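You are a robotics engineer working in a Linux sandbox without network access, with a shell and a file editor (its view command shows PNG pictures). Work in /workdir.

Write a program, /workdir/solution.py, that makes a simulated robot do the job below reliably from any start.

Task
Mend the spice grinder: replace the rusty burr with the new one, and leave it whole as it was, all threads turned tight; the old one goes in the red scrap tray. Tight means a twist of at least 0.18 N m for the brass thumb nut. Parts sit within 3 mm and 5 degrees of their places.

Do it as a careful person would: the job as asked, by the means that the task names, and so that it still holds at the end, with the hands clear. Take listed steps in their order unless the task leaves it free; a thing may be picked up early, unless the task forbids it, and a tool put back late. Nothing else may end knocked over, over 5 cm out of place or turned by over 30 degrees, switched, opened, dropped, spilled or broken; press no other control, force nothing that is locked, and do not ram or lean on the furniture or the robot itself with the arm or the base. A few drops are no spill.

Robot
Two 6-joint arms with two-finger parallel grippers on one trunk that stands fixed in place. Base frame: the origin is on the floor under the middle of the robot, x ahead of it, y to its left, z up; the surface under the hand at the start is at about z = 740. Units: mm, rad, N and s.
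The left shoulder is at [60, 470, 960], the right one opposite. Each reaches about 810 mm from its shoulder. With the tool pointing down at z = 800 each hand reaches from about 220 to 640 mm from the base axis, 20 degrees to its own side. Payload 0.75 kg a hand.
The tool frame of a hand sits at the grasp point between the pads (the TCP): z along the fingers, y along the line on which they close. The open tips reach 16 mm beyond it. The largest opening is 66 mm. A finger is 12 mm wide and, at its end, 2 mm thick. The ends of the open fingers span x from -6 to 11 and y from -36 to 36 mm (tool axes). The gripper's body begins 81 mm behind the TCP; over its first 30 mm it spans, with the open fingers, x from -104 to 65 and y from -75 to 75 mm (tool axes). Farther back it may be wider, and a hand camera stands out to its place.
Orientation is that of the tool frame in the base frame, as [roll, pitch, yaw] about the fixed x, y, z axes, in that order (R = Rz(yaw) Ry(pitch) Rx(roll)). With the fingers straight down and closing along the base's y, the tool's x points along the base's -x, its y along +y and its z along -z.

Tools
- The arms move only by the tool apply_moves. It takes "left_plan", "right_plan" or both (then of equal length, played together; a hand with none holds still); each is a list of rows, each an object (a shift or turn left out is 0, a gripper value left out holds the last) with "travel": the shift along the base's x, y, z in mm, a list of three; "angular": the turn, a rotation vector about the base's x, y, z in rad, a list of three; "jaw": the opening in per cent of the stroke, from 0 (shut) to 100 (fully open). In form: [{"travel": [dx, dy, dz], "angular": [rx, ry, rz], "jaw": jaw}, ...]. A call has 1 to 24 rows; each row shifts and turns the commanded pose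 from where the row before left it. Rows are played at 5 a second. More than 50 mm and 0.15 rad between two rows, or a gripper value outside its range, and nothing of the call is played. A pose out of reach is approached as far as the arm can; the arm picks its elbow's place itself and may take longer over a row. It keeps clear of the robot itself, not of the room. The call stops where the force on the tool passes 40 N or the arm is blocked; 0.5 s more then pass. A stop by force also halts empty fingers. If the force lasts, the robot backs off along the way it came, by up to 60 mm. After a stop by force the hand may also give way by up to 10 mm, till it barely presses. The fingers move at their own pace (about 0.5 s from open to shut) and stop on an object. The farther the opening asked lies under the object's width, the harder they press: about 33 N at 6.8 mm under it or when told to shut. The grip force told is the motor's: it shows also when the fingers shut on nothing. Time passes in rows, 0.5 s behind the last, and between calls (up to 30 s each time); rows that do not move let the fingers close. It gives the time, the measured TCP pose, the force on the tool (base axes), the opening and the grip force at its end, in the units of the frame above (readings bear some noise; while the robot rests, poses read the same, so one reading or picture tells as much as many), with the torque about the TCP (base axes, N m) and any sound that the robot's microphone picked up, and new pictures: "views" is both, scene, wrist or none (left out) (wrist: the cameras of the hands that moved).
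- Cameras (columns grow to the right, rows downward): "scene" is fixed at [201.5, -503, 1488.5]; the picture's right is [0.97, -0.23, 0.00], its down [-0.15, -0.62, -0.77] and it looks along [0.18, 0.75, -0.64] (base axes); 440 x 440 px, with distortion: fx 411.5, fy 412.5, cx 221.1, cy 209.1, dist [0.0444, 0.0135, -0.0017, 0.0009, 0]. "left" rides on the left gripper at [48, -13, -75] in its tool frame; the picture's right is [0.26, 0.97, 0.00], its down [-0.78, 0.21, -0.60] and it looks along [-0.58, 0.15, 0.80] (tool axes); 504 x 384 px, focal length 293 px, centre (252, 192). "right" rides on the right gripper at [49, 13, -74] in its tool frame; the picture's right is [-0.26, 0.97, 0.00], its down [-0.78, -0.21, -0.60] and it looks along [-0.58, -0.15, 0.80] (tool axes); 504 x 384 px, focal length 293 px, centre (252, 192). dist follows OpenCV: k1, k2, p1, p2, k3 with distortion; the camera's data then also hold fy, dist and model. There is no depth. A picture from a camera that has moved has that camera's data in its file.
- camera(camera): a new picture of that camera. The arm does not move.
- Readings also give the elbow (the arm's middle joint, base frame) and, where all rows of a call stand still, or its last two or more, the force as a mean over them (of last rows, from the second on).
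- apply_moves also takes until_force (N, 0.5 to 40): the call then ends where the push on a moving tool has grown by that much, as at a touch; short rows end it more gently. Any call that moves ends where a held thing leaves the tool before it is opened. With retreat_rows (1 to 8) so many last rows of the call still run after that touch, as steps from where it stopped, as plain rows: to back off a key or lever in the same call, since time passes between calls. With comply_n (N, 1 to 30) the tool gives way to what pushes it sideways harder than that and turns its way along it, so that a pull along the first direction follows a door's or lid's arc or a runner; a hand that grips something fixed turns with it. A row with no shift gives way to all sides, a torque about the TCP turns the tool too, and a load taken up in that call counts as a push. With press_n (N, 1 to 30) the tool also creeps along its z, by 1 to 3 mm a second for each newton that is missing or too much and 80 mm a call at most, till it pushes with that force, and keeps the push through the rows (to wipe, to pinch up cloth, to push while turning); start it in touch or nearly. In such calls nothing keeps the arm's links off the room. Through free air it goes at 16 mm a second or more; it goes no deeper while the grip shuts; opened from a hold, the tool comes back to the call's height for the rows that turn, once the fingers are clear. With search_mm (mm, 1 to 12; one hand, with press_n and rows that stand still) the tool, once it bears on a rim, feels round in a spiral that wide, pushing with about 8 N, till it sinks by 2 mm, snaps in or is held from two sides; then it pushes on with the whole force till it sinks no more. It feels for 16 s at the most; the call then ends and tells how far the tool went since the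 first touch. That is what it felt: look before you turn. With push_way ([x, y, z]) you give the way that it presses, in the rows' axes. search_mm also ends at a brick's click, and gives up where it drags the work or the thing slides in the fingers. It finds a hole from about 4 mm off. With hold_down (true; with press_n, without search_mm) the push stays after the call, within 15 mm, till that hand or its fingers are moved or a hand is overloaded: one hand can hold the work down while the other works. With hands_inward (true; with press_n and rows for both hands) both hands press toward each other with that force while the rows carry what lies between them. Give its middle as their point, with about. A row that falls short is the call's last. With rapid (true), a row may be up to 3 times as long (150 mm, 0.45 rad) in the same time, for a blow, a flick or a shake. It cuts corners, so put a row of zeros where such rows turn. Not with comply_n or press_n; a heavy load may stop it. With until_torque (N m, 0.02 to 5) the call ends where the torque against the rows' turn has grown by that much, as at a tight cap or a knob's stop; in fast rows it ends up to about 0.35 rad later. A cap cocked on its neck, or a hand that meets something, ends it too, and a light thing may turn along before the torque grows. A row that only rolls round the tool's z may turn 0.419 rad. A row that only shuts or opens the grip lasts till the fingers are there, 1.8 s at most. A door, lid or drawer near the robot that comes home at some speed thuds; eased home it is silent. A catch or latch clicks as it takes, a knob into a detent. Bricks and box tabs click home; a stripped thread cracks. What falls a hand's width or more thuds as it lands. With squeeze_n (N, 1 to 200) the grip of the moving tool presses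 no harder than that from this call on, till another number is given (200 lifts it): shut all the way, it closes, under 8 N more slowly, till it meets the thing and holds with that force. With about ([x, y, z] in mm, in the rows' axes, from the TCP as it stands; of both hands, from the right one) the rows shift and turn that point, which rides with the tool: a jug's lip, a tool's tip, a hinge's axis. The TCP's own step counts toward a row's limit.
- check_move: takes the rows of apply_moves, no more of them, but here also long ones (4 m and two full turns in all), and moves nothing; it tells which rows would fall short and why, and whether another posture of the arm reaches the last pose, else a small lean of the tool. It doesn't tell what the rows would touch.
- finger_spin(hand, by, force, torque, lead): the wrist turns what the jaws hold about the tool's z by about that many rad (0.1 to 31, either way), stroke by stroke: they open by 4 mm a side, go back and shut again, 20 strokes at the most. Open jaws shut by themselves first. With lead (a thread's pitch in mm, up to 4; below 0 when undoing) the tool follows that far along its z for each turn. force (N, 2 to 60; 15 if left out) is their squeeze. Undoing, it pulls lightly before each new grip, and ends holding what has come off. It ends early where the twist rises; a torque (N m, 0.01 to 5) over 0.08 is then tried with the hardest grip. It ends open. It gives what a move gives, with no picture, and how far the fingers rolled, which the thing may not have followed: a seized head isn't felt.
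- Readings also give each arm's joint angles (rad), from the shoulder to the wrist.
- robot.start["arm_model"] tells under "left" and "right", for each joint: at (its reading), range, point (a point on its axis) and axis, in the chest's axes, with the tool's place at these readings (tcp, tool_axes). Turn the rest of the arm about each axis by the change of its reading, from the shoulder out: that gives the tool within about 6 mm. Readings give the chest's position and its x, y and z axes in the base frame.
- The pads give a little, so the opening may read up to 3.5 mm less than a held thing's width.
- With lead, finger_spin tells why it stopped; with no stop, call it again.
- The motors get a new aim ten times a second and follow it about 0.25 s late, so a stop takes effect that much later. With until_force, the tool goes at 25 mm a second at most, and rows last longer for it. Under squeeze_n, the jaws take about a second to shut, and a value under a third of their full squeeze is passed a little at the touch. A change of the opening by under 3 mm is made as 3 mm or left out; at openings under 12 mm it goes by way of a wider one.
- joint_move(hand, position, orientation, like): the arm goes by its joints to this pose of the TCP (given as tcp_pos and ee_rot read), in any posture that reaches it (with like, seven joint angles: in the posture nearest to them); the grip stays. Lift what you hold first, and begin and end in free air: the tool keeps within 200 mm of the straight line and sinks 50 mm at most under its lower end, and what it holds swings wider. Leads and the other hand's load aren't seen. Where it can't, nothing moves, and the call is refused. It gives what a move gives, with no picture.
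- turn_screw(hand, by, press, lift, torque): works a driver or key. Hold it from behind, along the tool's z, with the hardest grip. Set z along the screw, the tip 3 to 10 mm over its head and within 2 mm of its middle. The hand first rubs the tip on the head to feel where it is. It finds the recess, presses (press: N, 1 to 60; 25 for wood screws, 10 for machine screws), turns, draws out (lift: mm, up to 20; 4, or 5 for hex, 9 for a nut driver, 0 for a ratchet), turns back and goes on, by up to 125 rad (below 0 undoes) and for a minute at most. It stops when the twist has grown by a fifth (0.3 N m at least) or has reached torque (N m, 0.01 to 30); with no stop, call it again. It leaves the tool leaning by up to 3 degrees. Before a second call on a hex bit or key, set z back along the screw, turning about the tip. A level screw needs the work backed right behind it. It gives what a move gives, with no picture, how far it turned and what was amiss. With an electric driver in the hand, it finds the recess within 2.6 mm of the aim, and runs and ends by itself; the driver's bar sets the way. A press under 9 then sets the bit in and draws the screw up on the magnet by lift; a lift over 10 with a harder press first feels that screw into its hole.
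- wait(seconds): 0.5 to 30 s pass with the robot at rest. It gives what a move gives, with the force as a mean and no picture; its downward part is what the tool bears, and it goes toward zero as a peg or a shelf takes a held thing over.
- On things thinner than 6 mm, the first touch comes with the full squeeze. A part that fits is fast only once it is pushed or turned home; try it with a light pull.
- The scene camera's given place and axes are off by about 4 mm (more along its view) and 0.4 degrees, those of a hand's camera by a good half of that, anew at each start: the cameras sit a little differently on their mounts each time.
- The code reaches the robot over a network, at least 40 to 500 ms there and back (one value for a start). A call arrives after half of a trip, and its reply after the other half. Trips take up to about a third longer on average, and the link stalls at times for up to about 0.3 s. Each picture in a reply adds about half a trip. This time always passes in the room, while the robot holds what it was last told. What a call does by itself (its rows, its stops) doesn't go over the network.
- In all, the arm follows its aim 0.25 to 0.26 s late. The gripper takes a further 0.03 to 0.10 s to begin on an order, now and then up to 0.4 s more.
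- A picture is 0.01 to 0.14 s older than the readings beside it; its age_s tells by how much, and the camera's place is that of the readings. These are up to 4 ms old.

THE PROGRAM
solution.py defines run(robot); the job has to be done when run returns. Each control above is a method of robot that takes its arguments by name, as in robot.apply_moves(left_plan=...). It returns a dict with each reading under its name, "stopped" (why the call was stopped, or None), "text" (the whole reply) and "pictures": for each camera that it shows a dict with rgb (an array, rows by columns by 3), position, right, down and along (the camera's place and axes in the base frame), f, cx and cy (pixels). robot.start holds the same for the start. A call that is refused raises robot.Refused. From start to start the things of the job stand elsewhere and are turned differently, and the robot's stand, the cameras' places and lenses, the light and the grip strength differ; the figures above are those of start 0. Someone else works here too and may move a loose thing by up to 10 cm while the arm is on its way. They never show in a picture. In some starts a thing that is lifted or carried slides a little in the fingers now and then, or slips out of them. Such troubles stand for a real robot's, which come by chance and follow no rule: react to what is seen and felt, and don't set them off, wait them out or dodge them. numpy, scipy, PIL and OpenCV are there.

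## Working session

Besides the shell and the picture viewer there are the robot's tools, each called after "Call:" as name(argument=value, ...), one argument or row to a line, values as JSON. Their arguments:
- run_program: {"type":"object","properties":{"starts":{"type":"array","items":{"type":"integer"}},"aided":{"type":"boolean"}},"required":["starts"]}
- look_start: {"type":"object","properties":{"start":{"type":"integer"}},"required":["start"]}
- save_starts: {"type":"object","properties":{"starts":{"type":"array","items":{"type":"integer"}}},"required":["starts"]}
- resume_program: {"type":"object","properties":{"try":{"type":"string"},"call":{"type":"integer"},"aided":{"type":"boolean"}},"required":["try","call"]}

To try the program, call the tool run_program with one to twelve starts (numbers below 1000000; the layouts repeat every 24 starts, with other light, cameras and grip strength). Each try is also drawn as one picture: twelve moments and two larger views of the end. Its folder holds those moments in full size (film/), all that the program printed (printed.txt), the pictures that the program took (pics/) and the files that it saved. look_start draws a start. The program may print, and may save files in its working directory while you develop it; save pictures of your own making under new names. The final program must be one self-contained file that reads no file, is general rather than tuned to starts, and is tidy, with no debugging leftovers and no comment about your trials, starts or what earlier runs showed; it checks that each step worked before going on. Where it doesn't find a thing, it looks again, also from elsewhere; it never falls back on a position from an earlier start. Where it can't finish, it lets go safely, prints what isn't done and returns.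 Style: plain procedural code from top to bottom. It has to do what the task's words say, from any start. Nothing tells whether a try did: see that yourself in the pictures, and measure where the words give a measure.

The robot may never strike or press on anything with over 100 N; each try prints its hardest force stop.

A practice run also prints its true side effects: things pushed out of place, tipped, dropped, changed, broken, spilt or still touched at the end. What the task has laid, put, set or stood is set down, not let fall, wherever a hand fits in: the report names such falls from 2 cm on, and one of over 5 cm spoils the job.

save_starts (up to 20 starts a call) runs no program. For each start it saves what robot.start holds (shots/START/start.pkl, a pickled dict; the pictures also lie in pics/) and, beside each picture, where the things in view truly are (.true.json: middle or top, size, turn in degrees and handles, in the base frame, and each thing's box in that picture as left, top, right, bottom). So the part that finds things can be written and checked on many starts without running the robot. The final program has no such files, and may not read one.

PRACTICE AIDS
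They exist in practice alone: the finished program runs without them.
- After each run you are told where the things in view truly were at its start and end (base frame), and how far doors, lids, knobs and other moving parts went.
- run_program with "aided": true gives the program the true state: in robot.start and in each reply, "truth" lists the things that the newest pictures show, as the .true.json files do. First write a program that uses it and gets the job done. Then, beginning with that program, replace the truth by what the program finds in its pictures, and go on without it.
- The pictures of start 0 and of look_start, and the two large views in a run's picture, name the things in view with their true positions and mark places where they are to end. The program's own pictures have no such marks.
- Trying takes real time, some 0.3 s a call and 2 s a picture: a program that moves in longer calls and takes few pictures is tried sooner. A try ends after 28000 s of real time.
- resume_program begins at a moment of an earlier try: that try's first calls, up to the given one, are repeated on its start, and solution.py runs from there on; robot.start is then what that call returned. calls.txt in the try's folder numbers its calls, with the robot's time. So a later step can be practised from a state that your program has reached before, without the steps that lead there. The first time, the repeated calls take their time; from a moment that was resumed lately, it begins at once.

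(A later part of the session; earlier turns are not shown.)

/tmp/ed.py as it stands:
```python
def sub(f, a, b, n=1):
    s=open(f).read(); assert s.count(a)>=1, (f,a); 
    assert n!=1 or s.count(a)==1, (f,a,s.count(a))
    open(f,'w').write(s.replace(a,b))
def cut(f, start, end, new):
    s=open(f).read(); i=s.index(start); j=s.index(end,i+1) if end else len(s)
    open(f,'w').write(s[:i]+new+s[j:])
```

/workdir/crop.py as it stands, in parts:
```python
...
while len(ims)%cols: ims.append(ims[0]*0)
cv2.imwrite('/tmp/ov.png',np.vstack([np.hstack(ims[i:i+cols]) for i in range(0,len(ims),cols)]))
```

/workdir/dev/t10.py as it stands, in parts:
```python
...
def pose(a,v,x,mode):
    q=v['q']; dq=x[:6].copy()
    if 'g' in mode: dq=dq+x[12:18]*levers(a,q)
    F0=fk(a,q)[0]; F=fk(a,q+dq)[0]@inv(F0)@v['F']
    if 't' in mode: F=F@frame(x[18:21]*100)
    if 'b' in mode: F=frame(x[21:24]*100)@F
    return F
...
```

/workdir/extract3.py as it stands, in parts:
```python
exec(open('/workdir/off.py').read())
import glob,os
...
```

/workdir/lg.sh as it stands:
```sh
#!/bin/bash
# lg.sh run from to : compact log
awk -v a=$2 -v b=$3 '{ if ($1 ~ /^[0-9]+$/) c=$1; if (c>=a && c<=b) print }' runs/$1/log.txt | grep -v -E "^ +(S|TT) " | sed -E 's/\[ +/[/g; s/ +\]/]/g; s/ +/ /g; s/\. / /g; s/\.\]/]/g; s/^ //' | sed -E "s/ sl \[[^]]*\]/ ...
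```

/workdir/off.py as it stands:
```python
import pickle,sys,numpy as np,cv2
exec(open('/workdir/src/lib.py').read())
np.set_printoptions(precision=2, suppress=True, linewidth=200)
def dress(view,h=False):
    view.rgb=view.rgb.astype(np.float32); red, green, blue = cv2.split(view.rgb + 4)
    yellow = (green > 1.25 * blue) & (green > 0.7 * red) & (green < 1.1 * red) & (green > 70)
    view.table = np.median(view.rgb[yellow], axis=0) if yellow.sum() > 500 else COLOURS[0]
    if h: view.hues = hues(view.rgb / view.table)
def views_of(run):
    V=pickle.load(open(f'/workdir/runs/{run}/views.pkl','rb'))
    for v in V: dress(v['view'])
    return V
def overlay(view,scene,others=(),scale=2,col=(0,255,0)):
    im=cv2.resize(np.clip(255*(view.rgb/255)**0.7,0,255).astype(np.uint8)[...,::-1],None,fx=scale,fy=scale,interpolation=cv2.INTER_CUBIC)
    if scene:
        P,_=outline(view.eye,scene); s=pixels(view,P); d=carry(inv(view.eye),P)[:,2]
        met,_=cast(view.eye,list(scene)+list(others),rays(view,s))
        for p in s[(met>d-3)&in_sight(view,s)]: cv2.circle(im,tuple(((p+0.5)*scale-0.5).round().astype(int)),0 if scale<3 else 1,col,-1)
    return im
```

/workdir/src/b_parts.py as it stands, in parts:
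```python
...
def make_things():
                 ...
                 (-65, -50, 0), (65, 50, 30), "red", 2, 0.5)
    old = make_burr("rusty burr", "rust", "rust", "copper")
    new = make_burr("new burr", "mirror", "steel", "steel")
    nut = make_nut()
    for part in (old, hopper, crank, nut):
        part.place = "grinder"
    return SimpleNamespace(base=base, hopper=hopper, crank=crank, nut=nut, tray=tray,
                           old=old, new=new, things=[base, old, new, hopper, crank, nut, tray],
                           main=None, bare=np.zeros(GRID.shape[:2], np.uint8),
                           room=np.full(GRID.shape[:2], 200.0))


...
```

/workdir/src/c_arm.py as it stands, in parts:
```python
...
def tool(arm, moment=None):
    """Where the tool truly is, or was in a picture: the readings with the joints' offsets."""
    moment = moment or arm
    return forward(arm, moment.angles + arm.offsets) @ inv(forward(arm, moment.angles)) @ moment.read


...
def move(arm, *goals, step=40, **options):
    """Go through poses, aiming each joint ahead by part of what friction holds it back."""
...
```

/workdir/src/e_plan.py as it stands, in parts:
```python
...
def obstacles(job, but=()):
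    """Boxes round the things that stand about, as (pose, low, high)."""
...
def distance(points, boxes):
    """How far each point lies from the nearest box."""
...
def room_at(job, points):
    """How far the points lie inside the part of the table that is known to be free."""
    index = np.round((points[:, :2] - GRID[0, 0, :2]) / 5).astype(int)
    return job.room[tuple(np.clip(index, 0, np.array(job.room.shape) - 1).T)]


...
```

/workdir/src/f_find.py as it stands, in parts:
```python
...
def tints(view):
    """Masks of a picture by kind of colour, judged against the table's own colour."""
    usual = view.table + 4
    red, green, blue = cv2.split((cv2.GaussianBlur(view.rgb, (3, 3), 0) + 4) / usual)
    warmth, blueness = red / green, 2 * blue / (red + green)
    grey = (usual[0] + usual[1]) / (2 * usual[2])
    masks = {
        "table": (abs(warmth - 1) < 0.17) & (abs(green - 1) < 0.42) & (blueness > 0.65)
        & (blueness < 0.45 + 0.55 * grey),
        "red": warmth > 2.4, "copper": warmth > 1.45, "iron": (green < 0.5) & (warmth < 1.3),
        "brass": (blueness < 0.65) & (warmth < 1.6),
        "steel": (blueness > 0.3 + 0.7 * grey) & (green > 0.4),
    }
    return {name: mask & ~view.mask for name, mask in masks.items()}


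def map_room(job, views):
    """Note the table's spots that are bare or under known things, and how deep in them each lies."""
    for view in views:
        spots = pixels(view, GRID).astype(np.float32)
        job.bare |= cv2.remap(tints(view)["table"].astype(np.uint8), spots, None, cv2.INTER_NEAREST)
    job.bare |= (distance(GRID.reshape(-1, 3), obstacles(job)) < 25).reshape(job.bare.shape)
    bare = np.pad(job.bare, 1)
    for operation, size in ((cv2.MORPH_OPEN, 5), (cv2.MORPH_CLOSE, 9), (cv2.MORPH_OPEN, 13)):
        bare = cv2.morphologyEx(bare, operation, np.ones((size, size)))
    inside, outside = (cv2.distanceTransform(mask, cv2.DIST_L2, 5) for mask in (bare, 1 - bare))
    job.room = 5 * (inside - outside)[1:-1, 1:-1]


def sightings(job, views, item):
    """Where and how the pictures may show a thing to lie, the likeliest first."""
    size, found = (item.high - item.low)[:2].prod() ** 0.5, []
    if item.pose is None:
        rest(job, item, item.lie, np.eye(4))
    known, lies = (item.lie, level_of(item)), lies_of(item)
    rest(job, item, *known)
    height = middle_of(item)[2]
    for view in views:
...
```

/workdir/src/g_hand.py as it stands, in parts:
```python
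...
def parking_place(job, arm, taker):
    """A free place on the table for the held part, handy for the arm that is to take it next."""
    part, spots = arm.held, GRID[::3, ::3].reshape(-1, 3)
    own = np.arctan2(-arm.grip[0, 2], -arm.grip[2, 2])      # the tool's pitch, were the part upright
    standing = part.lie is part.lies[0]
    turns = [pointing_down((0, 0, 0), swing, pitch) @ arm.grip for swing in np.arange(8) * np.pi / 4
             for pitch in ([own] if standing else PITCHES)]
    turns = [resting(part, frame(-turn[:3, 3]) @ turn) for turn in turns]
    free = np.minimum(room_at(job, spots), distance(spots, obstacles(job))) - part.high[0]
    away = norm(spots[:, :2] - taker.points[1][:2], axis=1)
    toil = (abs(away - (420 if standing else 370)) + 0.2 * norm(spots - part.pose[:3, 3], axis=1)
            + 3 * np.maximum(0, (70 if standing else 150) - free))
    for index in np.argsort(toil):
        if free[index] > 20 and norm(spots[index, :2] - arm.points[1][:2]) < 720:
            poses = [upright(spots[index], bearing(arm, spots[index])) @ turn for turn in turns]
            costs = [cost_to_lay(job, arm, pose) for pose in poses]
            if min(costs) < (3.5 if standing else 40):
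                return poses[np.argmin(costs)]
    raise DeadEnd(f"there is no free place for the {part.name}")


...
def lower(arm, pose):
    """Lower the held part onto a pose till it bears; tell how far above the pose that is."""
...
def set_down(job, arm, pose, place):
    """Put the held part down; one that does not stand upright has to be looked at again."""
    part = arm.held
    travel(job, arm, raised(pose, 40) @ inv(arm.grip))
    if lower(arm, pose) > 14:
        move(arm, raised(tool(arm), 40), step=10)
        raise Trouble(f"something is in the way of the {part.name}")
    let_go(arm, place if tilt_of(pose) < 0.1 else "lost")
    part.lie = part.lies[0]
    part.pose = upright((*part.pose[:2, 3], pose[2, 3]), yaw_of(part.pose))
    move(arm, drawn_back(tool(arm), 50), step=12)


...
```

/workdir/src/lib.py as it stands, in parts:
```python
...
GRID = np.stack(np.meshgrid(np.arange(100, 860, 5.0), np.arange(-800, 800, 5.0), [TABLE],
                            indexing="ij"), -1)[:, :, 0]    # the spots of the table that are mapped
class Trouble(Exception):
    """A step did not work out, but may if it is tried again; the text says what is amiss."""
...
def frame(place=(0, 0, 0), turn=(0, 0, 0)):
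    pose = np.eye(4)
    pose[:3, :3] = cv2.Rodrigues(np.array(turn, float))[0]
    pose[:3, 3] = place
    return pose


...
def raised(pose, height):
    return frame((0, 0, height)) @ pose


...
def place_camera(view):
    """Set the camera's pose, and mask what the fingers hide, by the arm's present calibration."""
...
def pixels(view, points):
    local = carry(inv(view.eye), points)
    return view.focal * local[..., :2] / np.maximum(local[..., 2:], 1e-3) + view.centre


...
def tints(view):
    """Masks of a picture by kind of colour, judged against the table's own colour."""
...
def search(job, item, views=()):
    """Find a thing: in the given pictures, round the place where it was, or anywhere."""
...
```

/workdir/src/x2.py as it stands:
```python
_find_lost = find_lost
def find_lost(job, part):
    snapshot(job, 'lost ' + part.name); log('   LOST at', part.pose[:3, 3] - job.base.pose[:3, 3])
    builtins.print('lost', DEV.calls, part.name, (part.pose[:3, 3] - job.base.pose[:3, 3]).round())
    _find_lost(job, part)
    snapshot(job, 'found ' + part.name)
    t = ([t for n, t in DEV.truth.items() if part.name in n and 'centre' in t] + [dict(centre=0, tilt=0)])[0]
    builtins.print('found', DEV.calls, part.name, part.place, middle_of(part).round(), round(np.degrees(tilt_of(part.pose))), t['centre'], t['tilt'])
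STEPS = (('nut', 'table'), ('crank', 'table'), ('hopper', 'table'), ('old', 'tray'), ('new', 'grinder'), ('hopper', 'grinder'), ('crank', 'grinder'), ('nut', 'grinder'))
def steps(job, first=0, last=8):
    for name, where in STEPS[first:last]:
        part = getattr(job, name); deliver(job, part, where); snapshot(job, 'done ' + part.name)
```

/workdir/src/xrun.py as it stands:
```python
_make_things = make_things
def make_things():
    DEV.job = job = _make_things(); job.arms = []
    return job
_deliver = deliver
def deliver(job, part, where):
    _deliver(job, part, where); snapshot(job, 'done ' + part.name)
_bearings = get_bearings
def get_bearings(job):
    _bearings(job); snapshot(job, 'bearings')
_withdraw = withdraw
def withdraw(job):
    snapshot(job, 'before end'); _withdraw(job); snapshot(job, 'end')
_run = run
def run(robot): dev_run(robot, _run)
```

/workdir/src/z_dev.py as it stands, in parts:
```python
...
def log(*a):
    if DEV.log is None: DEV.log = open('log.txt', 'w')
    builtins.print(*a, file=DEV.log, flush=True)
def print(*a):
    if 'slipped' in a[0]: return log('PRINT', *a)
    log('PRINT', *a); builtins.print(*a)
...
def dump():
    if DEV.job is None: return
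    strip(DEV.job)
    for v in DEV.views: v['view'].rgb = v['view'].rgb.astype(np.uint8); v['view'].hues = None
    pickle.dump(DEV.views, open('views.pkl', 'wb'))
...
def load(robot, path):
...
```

```bash
cd /workdir; ./lg.sh 025_start30 270 365 200 | grep -v "stops so far"; grep -A14 "== found new" runs/025_start30/log.txt | cut -c1-150 | head -30
```

```text
271 501.7 r set_jaw/reach_for [636.8 -192.1 809] q5 -0.32 w 43.5 F [1.3 1.6 -1.6] M [2 -2 -3] 
272 504.5 r travel/reach_for [449.7 -85.6 840.9] q5 -0.12 w 43.5 F [-2.9 -2.1 0.6] M [-1 0 -1] 
273 505.4 r reset_aim/reach_for [447.4 -86.7 835.3] q5 -0.12 w 43.5 F [-0.1 0.1 1.3] M [0 2 0] 
274 506.3 r steady_look/reach_for [447.2 -87 834.1] q5 -0.12 w 43.5 F [0.1 0.5 0.8] M [-3 2 -1] 
fit 275 ['new burr'] share 0.86 moved [0 0 -0.4] [-0 0 -0.8]
276 508.1 r reach_for/take [444.1 -88.3 795.4] q5 -0.12 w 43.5 F [-1 -0.1 0.7] M [1 -2 6] 
277 509.4 r nudge/settle [441.9 -88.2 793.3] q5 -0.11 w 43.5 F [-2.3 -1.4 -0.7] M [0 -3 2] 
278 510.5 r settle/reach_for [445 -86.8 795.4] q5 -0.11 w 43.5 F [0.5 2 0.1] M [-1 1 1] 
279 512.4 r reach_for/take [446.7 -85.7 783.9] q5 -0.11 w 43.5 F [0.3 -0.1 0.5] M [1 2 -3] 
280 513.2 r steady_look/reach_for [446.7 -85.9 783.6] q5 -0.11 w 43.5 F [-0.5 0.4 0.9] M [1 1 0] 
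fit 281 ['new burr'] share 0.92 moved [-0 0.5 -0.7] [0 0 0.7]
282 515.3 r reach_for/take [444.2 -88.4 823.5] q5 -0.11 w 43.5 F [0.7 1 -2.1] M [0 -4 -6] 
283 516.9 r set_jaw/reach_for [444.4 -88.5 824] q5 -0.11 w 43.5 F [0.3 0.9 -1.4] M [5 -3 -1] 
284 518.0 r travel/reach_for [445.3 -85.6 830.4] q5 -0.12 w 43.5 F [0.4 0.8 -0.8] M [4 -4 -7] 
285 518.9 r reset_aim/reach_for [444.1 -87.2 824.8] q5 -0.12 w 43.5 F [0.1 0.1 0.7] M [-2 -2 -1] 
286 519.8 r steady_look/reach_for [443.1 -88.4 823.1] q5 -0.12 w 43.5 F [-1.1 -1.1 0.3] M [3 -4 -1] 
fit 287 ['new burr'] share 0.85 moved [-0 -0.8 -0.4] [-0 0 -0.6]
288 521.3 r reach_for/take [445.4 -86.3 798.1] q5 -0.12 w 43.5 F [0 0.7 0.3] M [-1 4 2] 
289 522.9 r reach_for/take [443.7 -88.5 774.6] q5 -0.11 w 43.5 F [-0.7 -0.2 0.8] M [0 1 3] 
290 523.8 r steady_look/reach_for [443.8 -88.4 774.4] q5 -0.11 w 43.5 F [-1.3 -0.3 0.6] M [-1 3 -2] 
fit 291 ['new burr'] share 0.91 moved [0.3 0.9 -0.9] [-0 0.1 1.1]
292 525.5 r nudge/settle [445.1 -88.9 771.7] q5 -0.11 w 43.5 F [-2.4 -2.4 1.2] M [5 -3 -6] 
293 526.8 r nudge/settle [445.5 -87.3 773] q5 -0.13 w 43.5 F [-1.7 -2.3 0.7] M [-3 -1 2] 
294 528.1 r nudge/settle [447 -85.4 773.4] q5 -0.13 w 43.5 F [1.5 0.8 0.8] M [-7 2 -4] 
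295 529.4 r set_jaw/close_on [446.4 -85.8 774.1] q5 -0.13 w 17.1 F [-0.9 0 0.7] M [4 2 -3] 
296 530.7 r take/deliver [443.2 -89.2 794.1] q5 -0.13 w 18.1 F [-0.2 0.1 -2.1] M [1 -2 0] 
STOP 297 stopped in row 1 (right hand): the held thing left the tool; the commanded pose is now the measured one
PRINT the new burr slipped out of the fingers; trying again
298 533.6 r set_jaw/back_off [441 -84.1 798.4] q5 -0.13 w 40.0 F [-0.2 1.2 1.1] M [0 -1 0] 
299 535.9 r back_off/deliver [438.2 -88.2 902.2] q5 -0.13 w 40.0 F [0.8 0.7 -1.5] M [1 0 1] 
== lost new burr: call 299 t 535.9 real 509 cpu 41
LOST at [-91.6 -302.7 23.2]
300 539.5 r travel/look_at [406.7 -122.9 1023.6] q5 -0.08 w 40.0 F [2.2 2.7 0.5] M [-1 7 0] 
301 540.4 r steady_look/look_at [406.4 -123.2 1023.1] q5 -0.08 w 40.0 F [2.8 2.6 0.4] M [3 2 3] 
303 544.7 r travel/look_at [397.9 -59.7 1025.5] q5 1.41 w 40.0 F [-0.2 -0.3 0.2] M [1 1 4] 
304 545.6 r steady_look/look_at [397.8 -59.6 1025.4] q5 1.41 w 40.0 F [-0.4 -1.2 0.8] M [1 2 1] 
307 553.9 r travel/look_at [465.9 -125.6 1009.1] q5 -1.54 w 40.0 F [3 3.8 1.4] M [-4 1 1] 
308 554.8 r steady_look/look_at [465.9 -125.7 1009.1] q5 -1.54 w 40.0 F [4.1 3.6 0.8] M [0 6 -3] 
310 561.7 r travel/look_at [440.8 -88.9 870] q5 -0.09 w 40.0 F [0.1 0.2 0.8] M [-4 0 3] 
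311 562.6 r steady_look/look_at [440.8 -88.9 869.5] q5 -0.09 w 40.0 F [0.3 0.6 1.3] M [-5 2 -1] 
fit 312 ['new burr'] share 0.88 moved [-0.2 -0.1 -0.8] [-0 0 -1.8]
fit 312 ['new burr'] share 0.07 moved [8.2 4 -0.6] [0 0 23]
fit 312 ['new burr'] share 0.14 moved [0.6 0 -0] [0 0 1.2]
== found new burr: call 312 t 562.6 real 530 cpu 45
313 565.3 r set_jaw/reach_for [440.3 -89.6 866.9] q5 -0.09 w 44.0 F [-1.8 -1.4 -0.2] M [1 -6 3] 
314 566.4 r travel/reach_for [442.9 -94.3 832.7] q5 -0.10 w 44.0 F [0.4 0.6 0] M [-4 2 -1] 
315 567.3 r reset_aim/reach_for [441.3 -95.5 827.2] q5 -0.11 w 44.0 F [-0.2 0.6 0.8] M [0 -4 0] 
316 568.2 r steady_look/reach_for [441.2 -95.6 827] q5 -0.11 w 44.0 F [0 0 0.7] M [4 0 0] 
fit 317 ['new burr'] share 0.80 moved [-0.2 -0.1 -0.5] [0 0 -0.5]
318 569.9 r reach_for/take [437.8 -95.1 794.8] q5 -0.10 w 44.0 F [0.4 0 0.4] M [-4 1 4] 
319 571.1 r nudge/settle [437.8 -96.7 793.3] q5 -0.10 w 44.0 F [1.6 1.3 -0.5] M [-1 1 -3] 
320 572.2 r settle/reach_for [438.9 -96.5 793.3] q5 -0.10 w 44.0 F [0.3 0.9 -1.7] M [2 1 0] 
321 573.3 r settle/reach_for [438.4 -95.3 797.4] q5 -0.10 w 44.0 F [0.5 -0.3 -0.4] M [1 -1 1] 
322 575.2 r reach_for/take [441 -90.4 787.2] q5 -0.10 w 44.0 F [0 -1.6 0.2] M [-4 5 -4] 
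323 576.1 r steady_look/reach_for [440.9 -90.4 787.1] q5 -0.10 w 44.0 F [-0.1 -0.3 -0.4] M [-6 1 -3] 
fit 324 ['new burr'] share 0.91 moved [0.1 0.6 -0.9] [0 0 1.5]
325 578.2 r reach_for/take [438.7 -92.9 826.5] q5 -0.10 w 44.0 F [0.3 -0.5 -1.2] M [-1 -1 -2] 
326 579.8 r set_jaw/reach_for [440.5 -90.7 831.1] q5 -0.10 w 44.0 F [3.1 2.1 -1] M [-3 1 0] 
327 580.9 r travel/reach_for [438.7 -94.9 831.1] q5 -0.13 w 44.0 F [0.4 -0.4 -1.5] M [-2 3 -1] 
328 581.8 r reset_aim/reach_for [437.7 -96.7 825.9] q5 -0.13 w 44.0 F [-0.3 -0.4 0.5] M [3 3 3] 
329 582.7 r steady_look/reach_for [437 -97.1 823.8] q5 -0.13 w 44.0 F [-1.1 0.3 -0.2] M [0 -1 -1] 
fit 330 ['new burr'] share 0.88 moved [-0.1 -0.7 -0.7] [-0 0 -1]
331 584.4 r reach_for/take [435.1 -94.6 797.2] q5 -0.11 w 44.0 F [0.2 -0.4 0.4] M [0 -2 2] 
332 585.7 r nudge/settle [437.6 -95 795.5] q5 -0.11 w 44.0 F [-2.1 -2.3 0.3] M [4 0 3] 
333 587.0 r nudge/settle [439.5 -93.8 798] q5 -0.11 w 44.0 F [0.4 0.6 0.3] M [0 2 -2] 
334 588.9 r reach_for/take [441 -92.6 777.4] q5 -0.11 w 44.0 F [0.2 0.2 0.4] M [0 1 2] 
335 589.8 r steady_look/reach_for [441 -92.7 776.6] q5 -0.11 w 44.0 F [0.4 0.6 0.2] M [-4 4 0] 
fit 336 ['new burr'] share 0.93 moved [0.3 0.6 -1.2] [0 0 0.6]
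337 591.4 r nudge/settle [439.3 -95.4 771.6] q5 -0.11 w 44.0 F [-1.6 -2.1 1.4] M [2 0 3] 
338 592.7 r nudge/settle [439.5 -93.6 772] q5 -0.12 w 44.0 F [-1.7 -0.4 0.6] M [-2 0 -1] 
339 594.0 r set_jaw/close_on [439.9 -92.8 774.5] q5 -0.12 w 17.1 F [-1.4 -1.4 -0.5] M [1 0 -3] 
340 595.4 r take/deliver [438 -95.1 790.9] q5 -0.12 w 17.1 F [0.5 -0.2 -2.1] M [-2 -3 0] 
341 598.6 r travel/set_down [266.5 59.6 824.8] q5 -0.07 w 17.1 F [-1.1 -3.1 -0.6] M [-4 -2 0] 
342 603.1 r lower/set_down [263.5 53.6 765.8] q5 -0.07 w 17.1 F [-1 -4.6 -0.6] M [-3 -2 2] 
343 604.4 r lower/set_down [265.9 60.2 761.8] q5 -0.08 w 17.1 F [-0.9 -3.1 -0.6] M [0 4 -5] 
TEXT 344 heard: thud, thud
344 605.7 r set_jaw/let_go [266.4 60.9 761.6] q5 -0.08 w 38.1 F [-0.4 -0.8 0.1] M [-2 2 0] 
345 607.4 r set_down/put [265.9 59.8 805.6] q5 -0.08 w 38.1 F [0.1 0.5 -0.9] M [2 -2 -1] 
347 617.5 r travel/use [353.5 -473.2 1135.8] q5 -0.08 w 38.1 F [-1.7 -0.3 -1.4] M [-3 -3 -2] 
348 618.8 l set_jaw/reach_for [359.2 475.2 1141.5] q5 -0.04 w 43.8 F [-1.4 -0.1 -0.5] M [-1 -2 0] 
350 627.0 l travel/reach_for [256.5 56.9 828.4] q5 0.19 w 43.8 F [-0.1 -0.6 -0.1] M [3 1 -5] 
351 627.9 l reset_aim/reach_for [255.7 58.3 824.4] q5 0.19 w 43.8 F [0.7 -0.8 0.8] M [-1 3 0] 
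352 628.8 l steady_look/reach_for [255.7 58.5 824.2] q5 0.19 w 43.8 F [-0.4 -0.2 0.3] M [-2 3 1] 
fit 353 ['new burr'] share 0.00 moved [0 0 0] [0 0 0]
fit 353 ['new burr'] share 0.00 moved [0 0 0] [0 0 0]
PRINT the fingers did not get round the new burr; trying again
354 631.5 l back_off/deliver [254.5 62.3 924.8] q5 0.20 w 43.8 F [-0.1 0.1 -0.9] M [0 -3 3] 
== lost new burr: call 354 t 631.5 real 579 cpu 48
LOST at [-266.5 -158.9 -0.1]
355 633.6 l travel/look_at [243.6 98.7 1022.4] q5 -0.03 w 43.8 F [-0.3 -1.3 0.1] M [4 -4 2] 
356 634.5 l steady_look/look_at [243.5 98.9 1022.2] q5 -0.03 w 43.8 F [2.2 -2.6 0.9] M [6 1 5] 
358 638.8 l travel/look_at [303.1 86.7 1021.7] q5 -1.54 w 43.8 F [-1.1 2.1 -1] M [-2 2 3] 
359 639.7 l steady_look/look_at [303.8 86 1021.3] q5 -1.54 w 43.8 F [-1.2 2.3 -0.8] M [1 -4 5] 
362 647.7 l travel/look_at [220.2 43.1 1020.5] q5 1.47 w 43.8 F [0.2 1 -0.2] M [2 -1 -6] 
363 648.6 l steady_look/look_at [220.1 43 1020.7] q5 1.47 w 43.8 F [-0.4 1.6 -0.2] M [-5 1 -7] 
== found new burr: call 312 t 562.6 real 530 cpu 45
      S grinder table [531.4 216.5 740.2] yaw -46.7 tilt 0.2
      S rusty burr tray [ 672.2 -175.8  742.9] yaw -86.6 tilt 0.4
      S new burr table [437.9 -95.5 740. ] yaw 91.9 tilt 0.0
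      S hopper table [472.2 504.7 740.3] yaw -85.8 tilt 0.0
      S crank table [553.6 579.9 740. ] yaw 13.0 tilt 0.0
      S thumb nut table [475.1 401.  740. ] yaw 165.6 tilt 0.0
      S scrap tray table [ 668.6 -171.1  740. ] yaw 90.4 tilt 0.0
      S left [ 0.9  0.1  0.  -2.5  0.7  1.9] [ 2.   1.  -0.8] [ 0.  0. -0.]
      S right [-0.   0.2  0.  -0.1  0.9  4.2] [-0.6  0.2  2.2] [0.  0.1 0. ]
       TT spice grinder base [535.0, 215.0, 838.0] -47.0 0 [740.0, 936.0]
       TT new burr [442.0, -96.0, 758.0] 91.0 0 [740.0, 776.0]
       TT copper hopper [475.0, 504.0, 776.0] -86.0 0 [740.0, 812.0]
       TT grinder crank [599.0, 589.0, 761.0] 13.0 0 [740.0, 782.0]
       TT brass thumb nut [478.0, 400.0, 750.0] 80.0 0 [740.0, 761.0]
```

```bash
cd /workdir; cat > /tmp/m1.py <<'E'
exec(open('/workdir/off.py').read())
run=sys.argv[1]; job=pickle.load(open(f'/workdir/runs/{run}/state_{sys.argv[2]}.pkl','rb'))
im=np.dstack([job.bare*120,(job.room>0)*120+(job.room>39)*100,job.bare*0]).astype(np.uint8)[::-1,::-1]
im=cv2.resize(im,None,fx=3,fy=3,interpolation=cv2.INTER_NEAREST)
for x in range(100,860,100): y=int((860-x)/5*3); cv2.line(im,(0,y),(20,y),(255,255,255)); cv2.putText(im,str(x),(22,y),0,0.4,(255,255,255))
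V=views_of(run); ims=[cv2.resize(overlay(v['view'],[],scale=1),(320,244)) for v in V[:6]]
cv2.imwrite('/tmp/ov.png',np.vstack([im,np.hstack(ims[:3]),np.hstack(ims[3:])]))
E
python3 /tmp/m1.py 025_start30 68
```

```text
(no output)
```

View /tmp/ov.png

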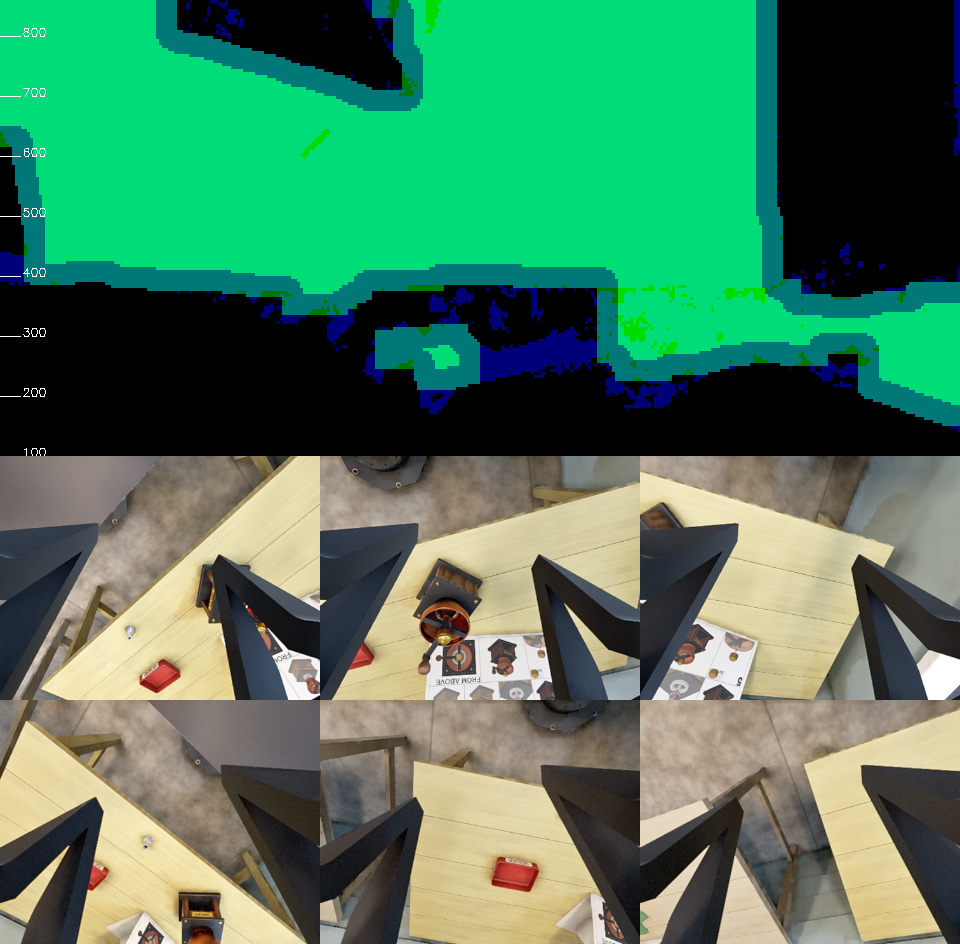

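View /workdir/runs/025_start30/film.png

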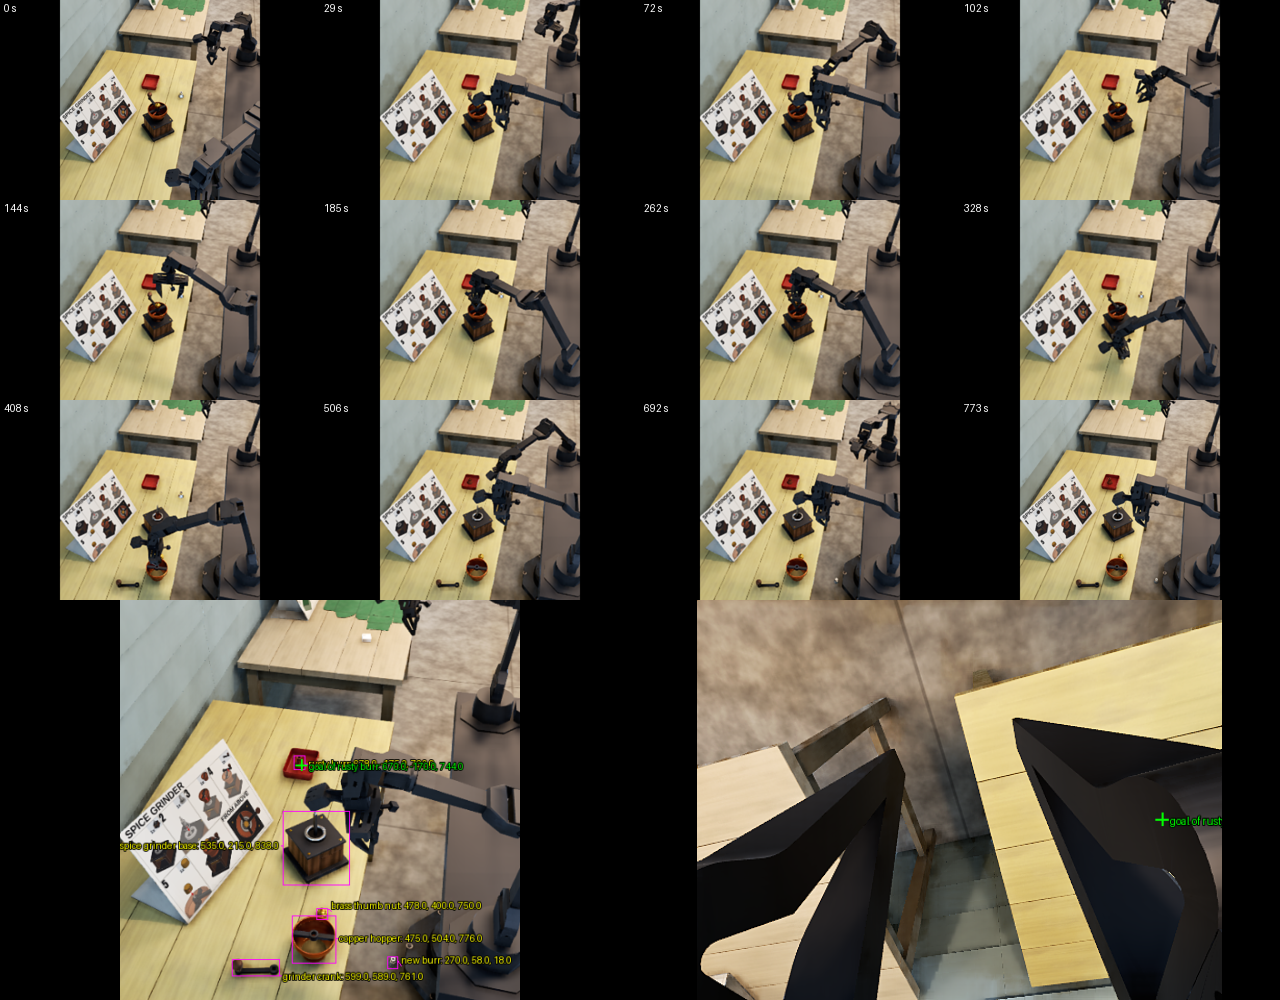

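```bash
cd /workdir; ls runs | sed 's/_.*//' | uniq -c | tail -8; cat > /tmp/m2.py <<'E'
exec(open('/workdir/off.py').read())
import glob,re,os
data=[]
for d in sorted(glob.glob('/workdir/runs/02[1-5]_*')):
    if not os.path.exists(d+'/log.txt'): continue
    m=re.search(r'== bearings: call (\d+)',open(d+'/log.txt').read())
    if not m or not os.path.exists(d+'/views.pkl'): continue
    s=int(d.split('start')[-1])
    if any(x[0]==s for x in data): continue
    job=pickle.load(open(f'{d}/state_{m[1]}.pkl','rb'))
    V=pickle.load(open(d+'/views.pkl','rb'))[:6]
    views=[]
    for v in V:
        w=v['view']; w.arm=[a for a in job.arms if a.name==w.arm.name][0]; views.append(w)
    data.append((s,job,views))
print(sorted(x[0] for x in data))
pickle.dump(sorted(data,key=lambda x:x[0]),open('/workdir/dev/maps.pkl','wb'))
E
python3 /tmp/m2.py; ls -la dev; df -h . | tail -1
```

```text
      3 018
      4 019
      1 020
     12 021
      1 022
     12 023
      1 024
     12 025
[0, 1, 2, 3, 4, 5, 6, 7, 8, 9, 10, 11, 12, 13, 14, 15, 16, 17, 18, 19, 20, 21, 22, 23, 24, 25, 26, 27, 28, 30, 31, 32, 34]
total 1349028
drwxr-xr-x  2 agent agent      4096 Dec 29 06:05 .
drwxr-xr-x 12 agent agent      4096 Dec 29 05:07 ..
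-rw-r--r--  1 agent agent  33756032 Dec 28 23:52 V.pkl
-rw-r--r--  1 agent agent  33789478 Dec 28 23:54 V2.pkl
-rw-r--r--  1 agent agent  33625676 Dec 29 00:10 V3.pkl
-rw-r--r--  1 agent agent 373970366 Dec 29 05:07 bearings.pkl
-rwxr-xr-x  1 agent agent       103 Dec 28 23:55 build.sh
-rw-r--r--  1 agent agent  82008533 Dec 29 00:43 cal.pkl
-rw-r--r--  1 agent agent  78257525 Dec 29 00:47 cal2.pkl
-rw-r--r--  1 agent agent      3609 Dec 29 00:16 ctl.py
-rw-r--r--  1 agent agent     10523 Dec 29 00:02 geo.py
-rw-r--r--  1 agent agent      1306 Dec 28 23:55 kin.py
-rw-r--r--  1 agent agent 175728736 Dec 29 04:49 lies_023.pkl
-rw-r--r--  1 agent agent      1324 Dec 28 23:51 m0.py
-rw-r--r--  1 agent agent      2971 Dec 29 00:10 m1.py
-rw-r--r--  1 agent agent 169199903 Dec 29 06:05 maps.pkl
-rw-r--r--  1 agent agent 400917003 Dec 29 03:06 small_021.pkl
-rw-r--r--  1 agent agent      1277 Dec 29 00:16 state.pkl
-rw-r--r--  1 agent agent       734 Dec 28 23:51 t1.py
-rw-r--r--  1 agent agent      1476 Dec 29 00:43 t10.py
-rw-r--r--  1 agent agent      2069 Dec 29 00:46 t11.py
-rw-r--r--  1 agent agent      1014 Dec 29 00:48 t12.py
-rw-r--r--  1 agent agent      2395 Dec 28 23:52 t2.py
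-rw-r--r--  1 agent agent       429 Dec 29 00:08 t3.py
-rw-r--r--  1 agent agent       380 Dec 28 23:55 t4.py
-rw-r--r--  1 agent agent       417 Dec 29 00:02 t5.py
-rw-r--r--  1 agent agent      2534 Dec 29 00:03 t6.py
-rw-r--r--  1 agent agent       495 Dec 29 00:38 t7.py
-rw-r--r--  1 agent agent      1025 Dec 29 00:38 t8.py
-rw-r--r--  1 agent agent      1205 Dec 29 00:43 t9.py
-rw-r--r--  1 agent agent       665 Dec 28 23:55 x1.py
-rw-r--r--  1 agent agent      1328 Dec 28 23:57 x2.py
-rw-r--r--  1 agent agent      1058 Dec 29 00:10 x3.py
-rw-r--r--  1 agent agent       324 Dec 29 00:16 x4.py
-rw-r--r--  1 agent agent      3024 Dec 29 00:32 x5.py
-rw-r--r--  1 agent agent      2832 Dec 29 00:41 x6.py
/dev/vda        252G  8.6G   73G  11% /
```

```bash
cd /workdir; cat > /tmp/m3.py <<'E'
exec(open('/workdir/off.py').read())
D=pickle.load(open('/workdir/dev/maps.pkl','rb')); ims=[]
for s,job,views in D:
    loose=np.zeros(GRID.shape[:2],np.uint8); strict=loose.copy()
    for view in views:
        dress(view); place_camera(view)
        spots = pixels(view, GRID).astype(np.float32)
        m=tints(view)['table']
        rel=(cv2.GaussianBlur(view.rgb, (3, 3), 0) + 4) / (view.table+4); r,g,b=cv2.split(rel)
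        st=m&(abs(r/g-1)<0.07)&(abs(2*b/(r+g)-1)<0.17)
        loose|=cv2.remap(m.astype(np.uint8), spots, None, cv2.INTER_NEAREST); strict|=cv2.remap(st.astype(np.uint8), spots, None, cv2.INTER_NEAREST)
        view.rgb=view.rgb.astype(np.uint8)
    im=np.dstack([loose*200,strict*200,(job.room>39)*150]).astype(np.uint8)[::-1,::-1].copy()
    cv2.putText(im,str(s),(3,148),0,0.5,(255,255,255)); ims.append(np.pad(im,((1,1),(1,1),(0,0)),constant_values=255))
while len(ims)%4: ims.append(ims[0]*0)
cv2.imwrite('/tmp/ov.png',np.vstack([np.hstack(ims[i:i+4]) for i in range(0,len(ims),4)]))
E
python3 /tmp/m3.py
```

```text
(no output)
```

View /tmp/ov.png

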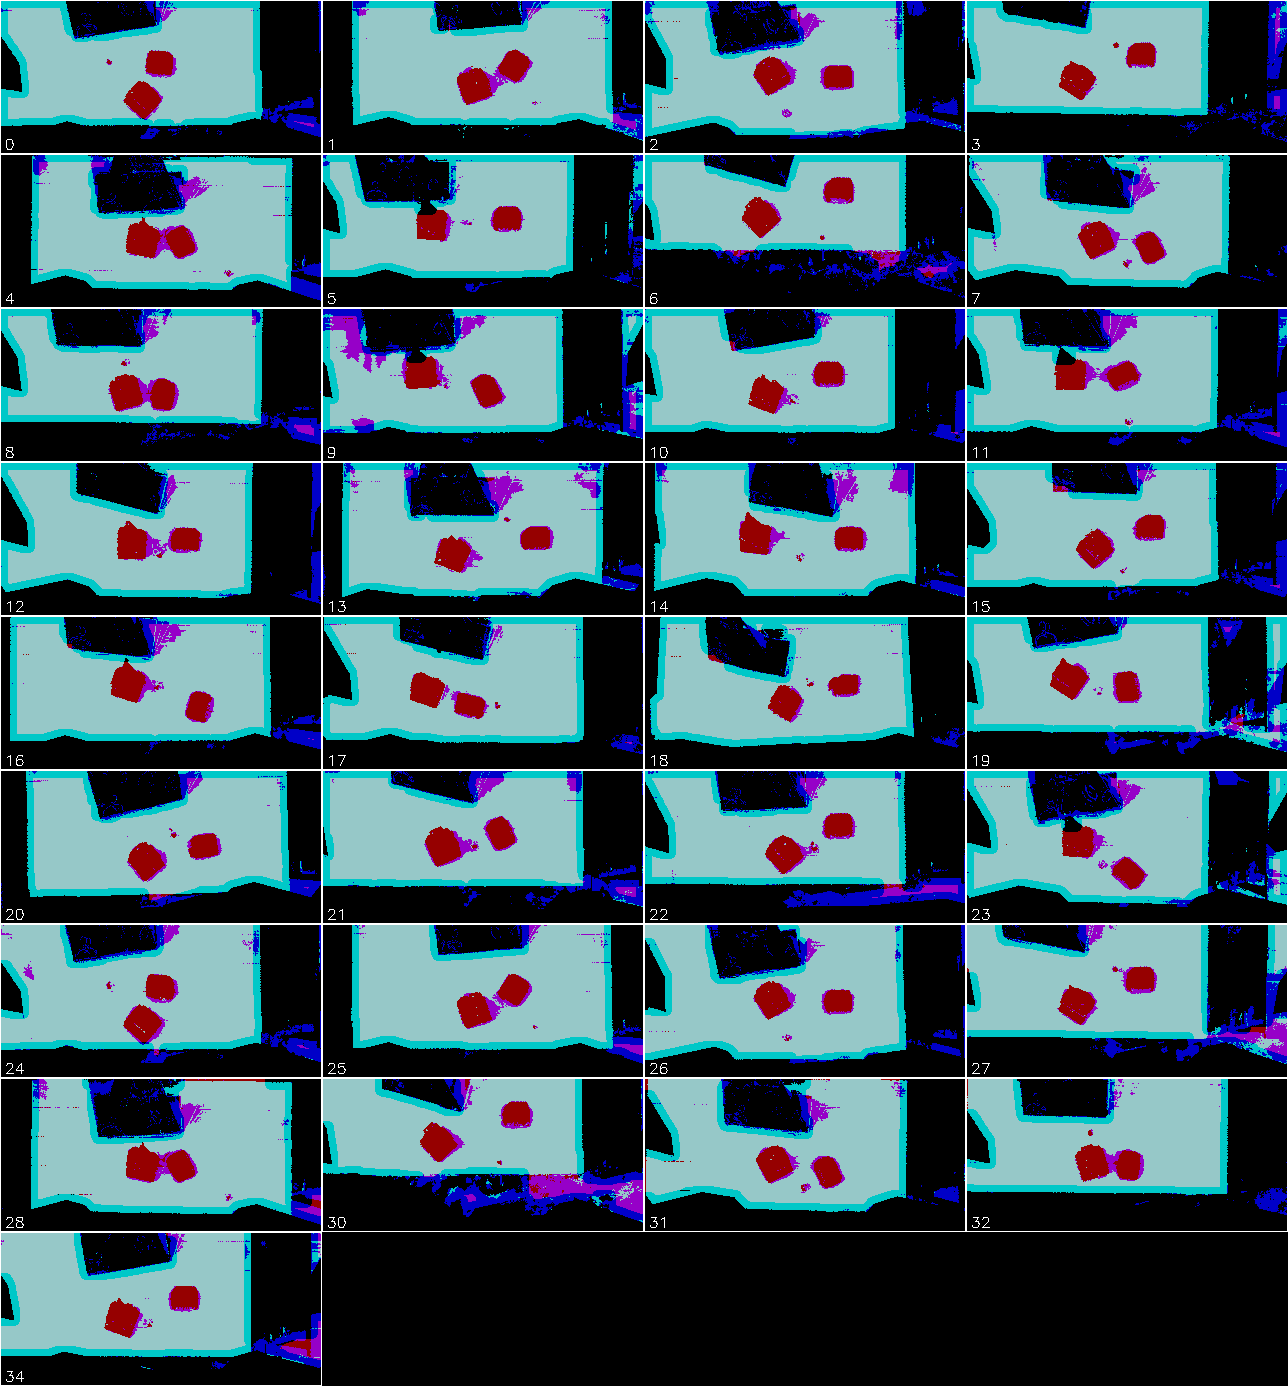

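```bash
cd /workdir/src; cat > /tmp/p1.py <<'E'
exec(open('/tmp/ed.py').read())
cut('f_find.py','def map_room','def sightings','''def map_room(job, views):
    """Note how deep each spot lies in the part of the table that is bare or under known things."""
    def seen(tint):
        return np.max([cv2.remap(tints(view)[tint].astype(np.uint8), np.float32(pixels(view, GRID)),
                                 None, cv2.INTER_NEAREST) for view in views], axis=0)

    lit = cv2.morphologyEx(seen("lit table"), cv2.MORPH_OPEN, np.ones((13, 13)))
    rims = cv2.findContours(lit, cv2.RETR_EXTERNAL, cv2.CHAIN_APPROX_SIMPLE)[0]
    top = cv2.fillConvexPoly(0 * lit, cv2.convexHull(max(rims, key=cv2.contourArea)), 1)
    known = distance(GRID.reshape(-1, 3), obstacles(job)).reshape(top.shape) < 25
    bare = np.pad(top & (seen("table") | known), 1)
    for operation, size in ((cv2.MORPH_OPEN, 5), (cv2.MORPH_CLOSE, 9), (cv2.MORPH_OPEN, 13)):
        bare = cv2.morphologyEx(bare, operation, np.ones((size, size)))
    inside, outside = (cv2.distanceTransform(mask, cv2.DIST_L2, 5) for mask in (bare, 1 - bare))
    job.room = 5 * (inside - outside)[1:-1, 1:-1]


''')
sub('f_find.py','''        "red": warmth > 2.4,''','''        "lit table": (abs(warmth - 1) < 0.07) & (abs(green - 1) < 0.42) & (abs(blueness - 1) < 0.17),
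        "red": warmth > 2.4,''')
sub('b_parts.py','''                           main=None, bare=np.zeros(GRID.shape[:2], np.uint8),
                           room=np.full''','''                           main=None, room=np.full''')
sub('g_hand.py','''    if lower(arm, pose) > 14:
        move(arm, raised(tool(arm), 40), step=10)
        raise Trouble(f"something is in the way of the {part.name}")
''','''    if not -12 < lower(arm, pose) < 14:
        move(arm, raised(tool(arm), 50), step=10)
        job.blocked.append(frame(pose[:3, 3]))
        raise Trouble(f"the {part.name} does not come to rest where it should")
''')
sub('b_parts.py','main=None, room=','main=None, blocked=[], room=')
sub('g_hand.py','''    free = np.minimum(room_at(job, spots), distance(spots, obstacles(job))) - part.high[0]
''','''    taken = obstacles(job) + [(pose, -30, 30) for pose in job.blocked]
    free = np.minimum(room_at(job, spots), distance(spots, taken)) - part.high[0]
''')
E
python3 /tmp/p1.py; ./build.sh x2.py xrun.py; cd ..; cat > /tmp/m3.py <<'E'
exec(open('/workdir/off.py').read())
D=pickle.load(open('/workdir/dev/maps.pkl','rb')); ims=[]
for s,job,views in D:
    for view in views: dress(view); place_camera(view)
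    old=job.room; map_room(job,views)
    for view in views: view.rgb=None
    im=np.dstack([(old>0)*200,(job.room>0)*200,(job.room>39)*150]).astype(np.uint8)[::-1,::-1].copy()
    cv2.putText(im,str(s),(3,148),0,0.5,(255,255,255)); ims.append(np.pad(im,((1,1),(1,1),(0,0)),constant_values=255))
while len(ims)%4: ims.append(ims[0]*0)
cv2.imwrite('/tmp/ov.png',cv2.resize(np.vstack([np.hstack(ims[i:i+4]) for i in range(0,len(ims),4)]),None,fx=0.6,fy=0.6,interpolation=cv2.INTER_AREA))
E
python3 /tmp/m3.py;  grep -E "PRINT|LOST|==|thud|left the tool" runs/025_start24/log.txt | cut -c1-150; cat runs/025_start24/printed.txt | grep -E "lost|found"; cat runs/025_start26/printed.txt | grep -E "lost|found"
```

```text
== bearings: call 71 t 148.8 real 190 cpu 30
== done thumb nut: call 171 t 303.0 real 361 cpu 36
== done crank: call 207 t 354.9 real 405 cpu 39
== done hopper: call 229 t 394.1 real 440 cpu 40
== done rusty burr: call 277 t 477.4 real 505 cpu 44
PRINT the new burr does not sit right; trying again
== done new burr: call 361 t 599.5 real 610 cpu 49
== done hopper: call 394 t 645.4 real 650 cpu 51
== done crank: call 436 t 700.8 real 697 cpu 54
   STOP 455 stopped in row 8 (left hand): the held thing left the tool; the commanded pose is now the measured one
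   TEXT 455 heard: thud
PRINT the thumb nut slipped out of the fingers; trying again
== lost thumb nut: call 457 t 731.4 real 716 cpu 55
   LOST at [ 36.5 116.6 189.9]
== found thumb nut: call 470 t 755.3 real 732 cpu 58
   TEXT 545 heard: thud, thud
   TEXT 546 heard: thud, thud
PRINT the fingers missed the thumb nut; trying again
== lost thumb nut: call 566 t 889.6 real 845 cpu 68
   LOST at [ -0.    0.  190.3]
PRINT Giving up: the thumb nut was not found.
PRINT Not done: bringing the thumb nut to the grinder.
== before end: call 660 t 1032.9 real 935 cpu 75
== end: call 662 t 1038.1 real 937 cpu 76
lost 457 thumb nut [ 37. 117. 190.]
found 470 thumb nut table [374. 216. 750.] 0 [374.0, 217.0, 750.0] 174
lost 566 thumb nut [ -0.   0. 190.]
Giving up: the thumb nut was not found.
lost 291 new burr [-183.  -68.   23.]
found 304 new burr table [290.  93. 758.] 0 [294.0, 95.0, 758.0] 0
lost 427 thumb nut [ -6.  40. 239.]
found 441 thumb nut table [435. 328. 753.] 90 [445.0, 326.0, 753.0] 90
lost 468 thumb nut [-44. 257.  13.]
found 481 thumb nut table [433. 410. 750.] 0 [437.0, 407.0, 753.0] 90
lost 497 thumb nut [-42. 251.  -0.]
found 510 thumb nut table [433. 413. 750.] 0 [436.0, 409.0, 753.0] 90
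lost 526 thumb nut [-43. 253.  -1.]
found 539 thumb nut table [432. 416. 750.] 0 [436.0, 412.0, 753.0] 90
lost 556 thumb nut [-43. 257.  -0.]
found 569 thumb nut table [432. 419. 751.] 0 [436.0, 415.0, 753.0] 90
lost 586 thumb nut [-43. 259.  -1.]
found 599 thumb nut table [431. 418. 753.] 90 [437.0, 417.0, 753.0] 90
```

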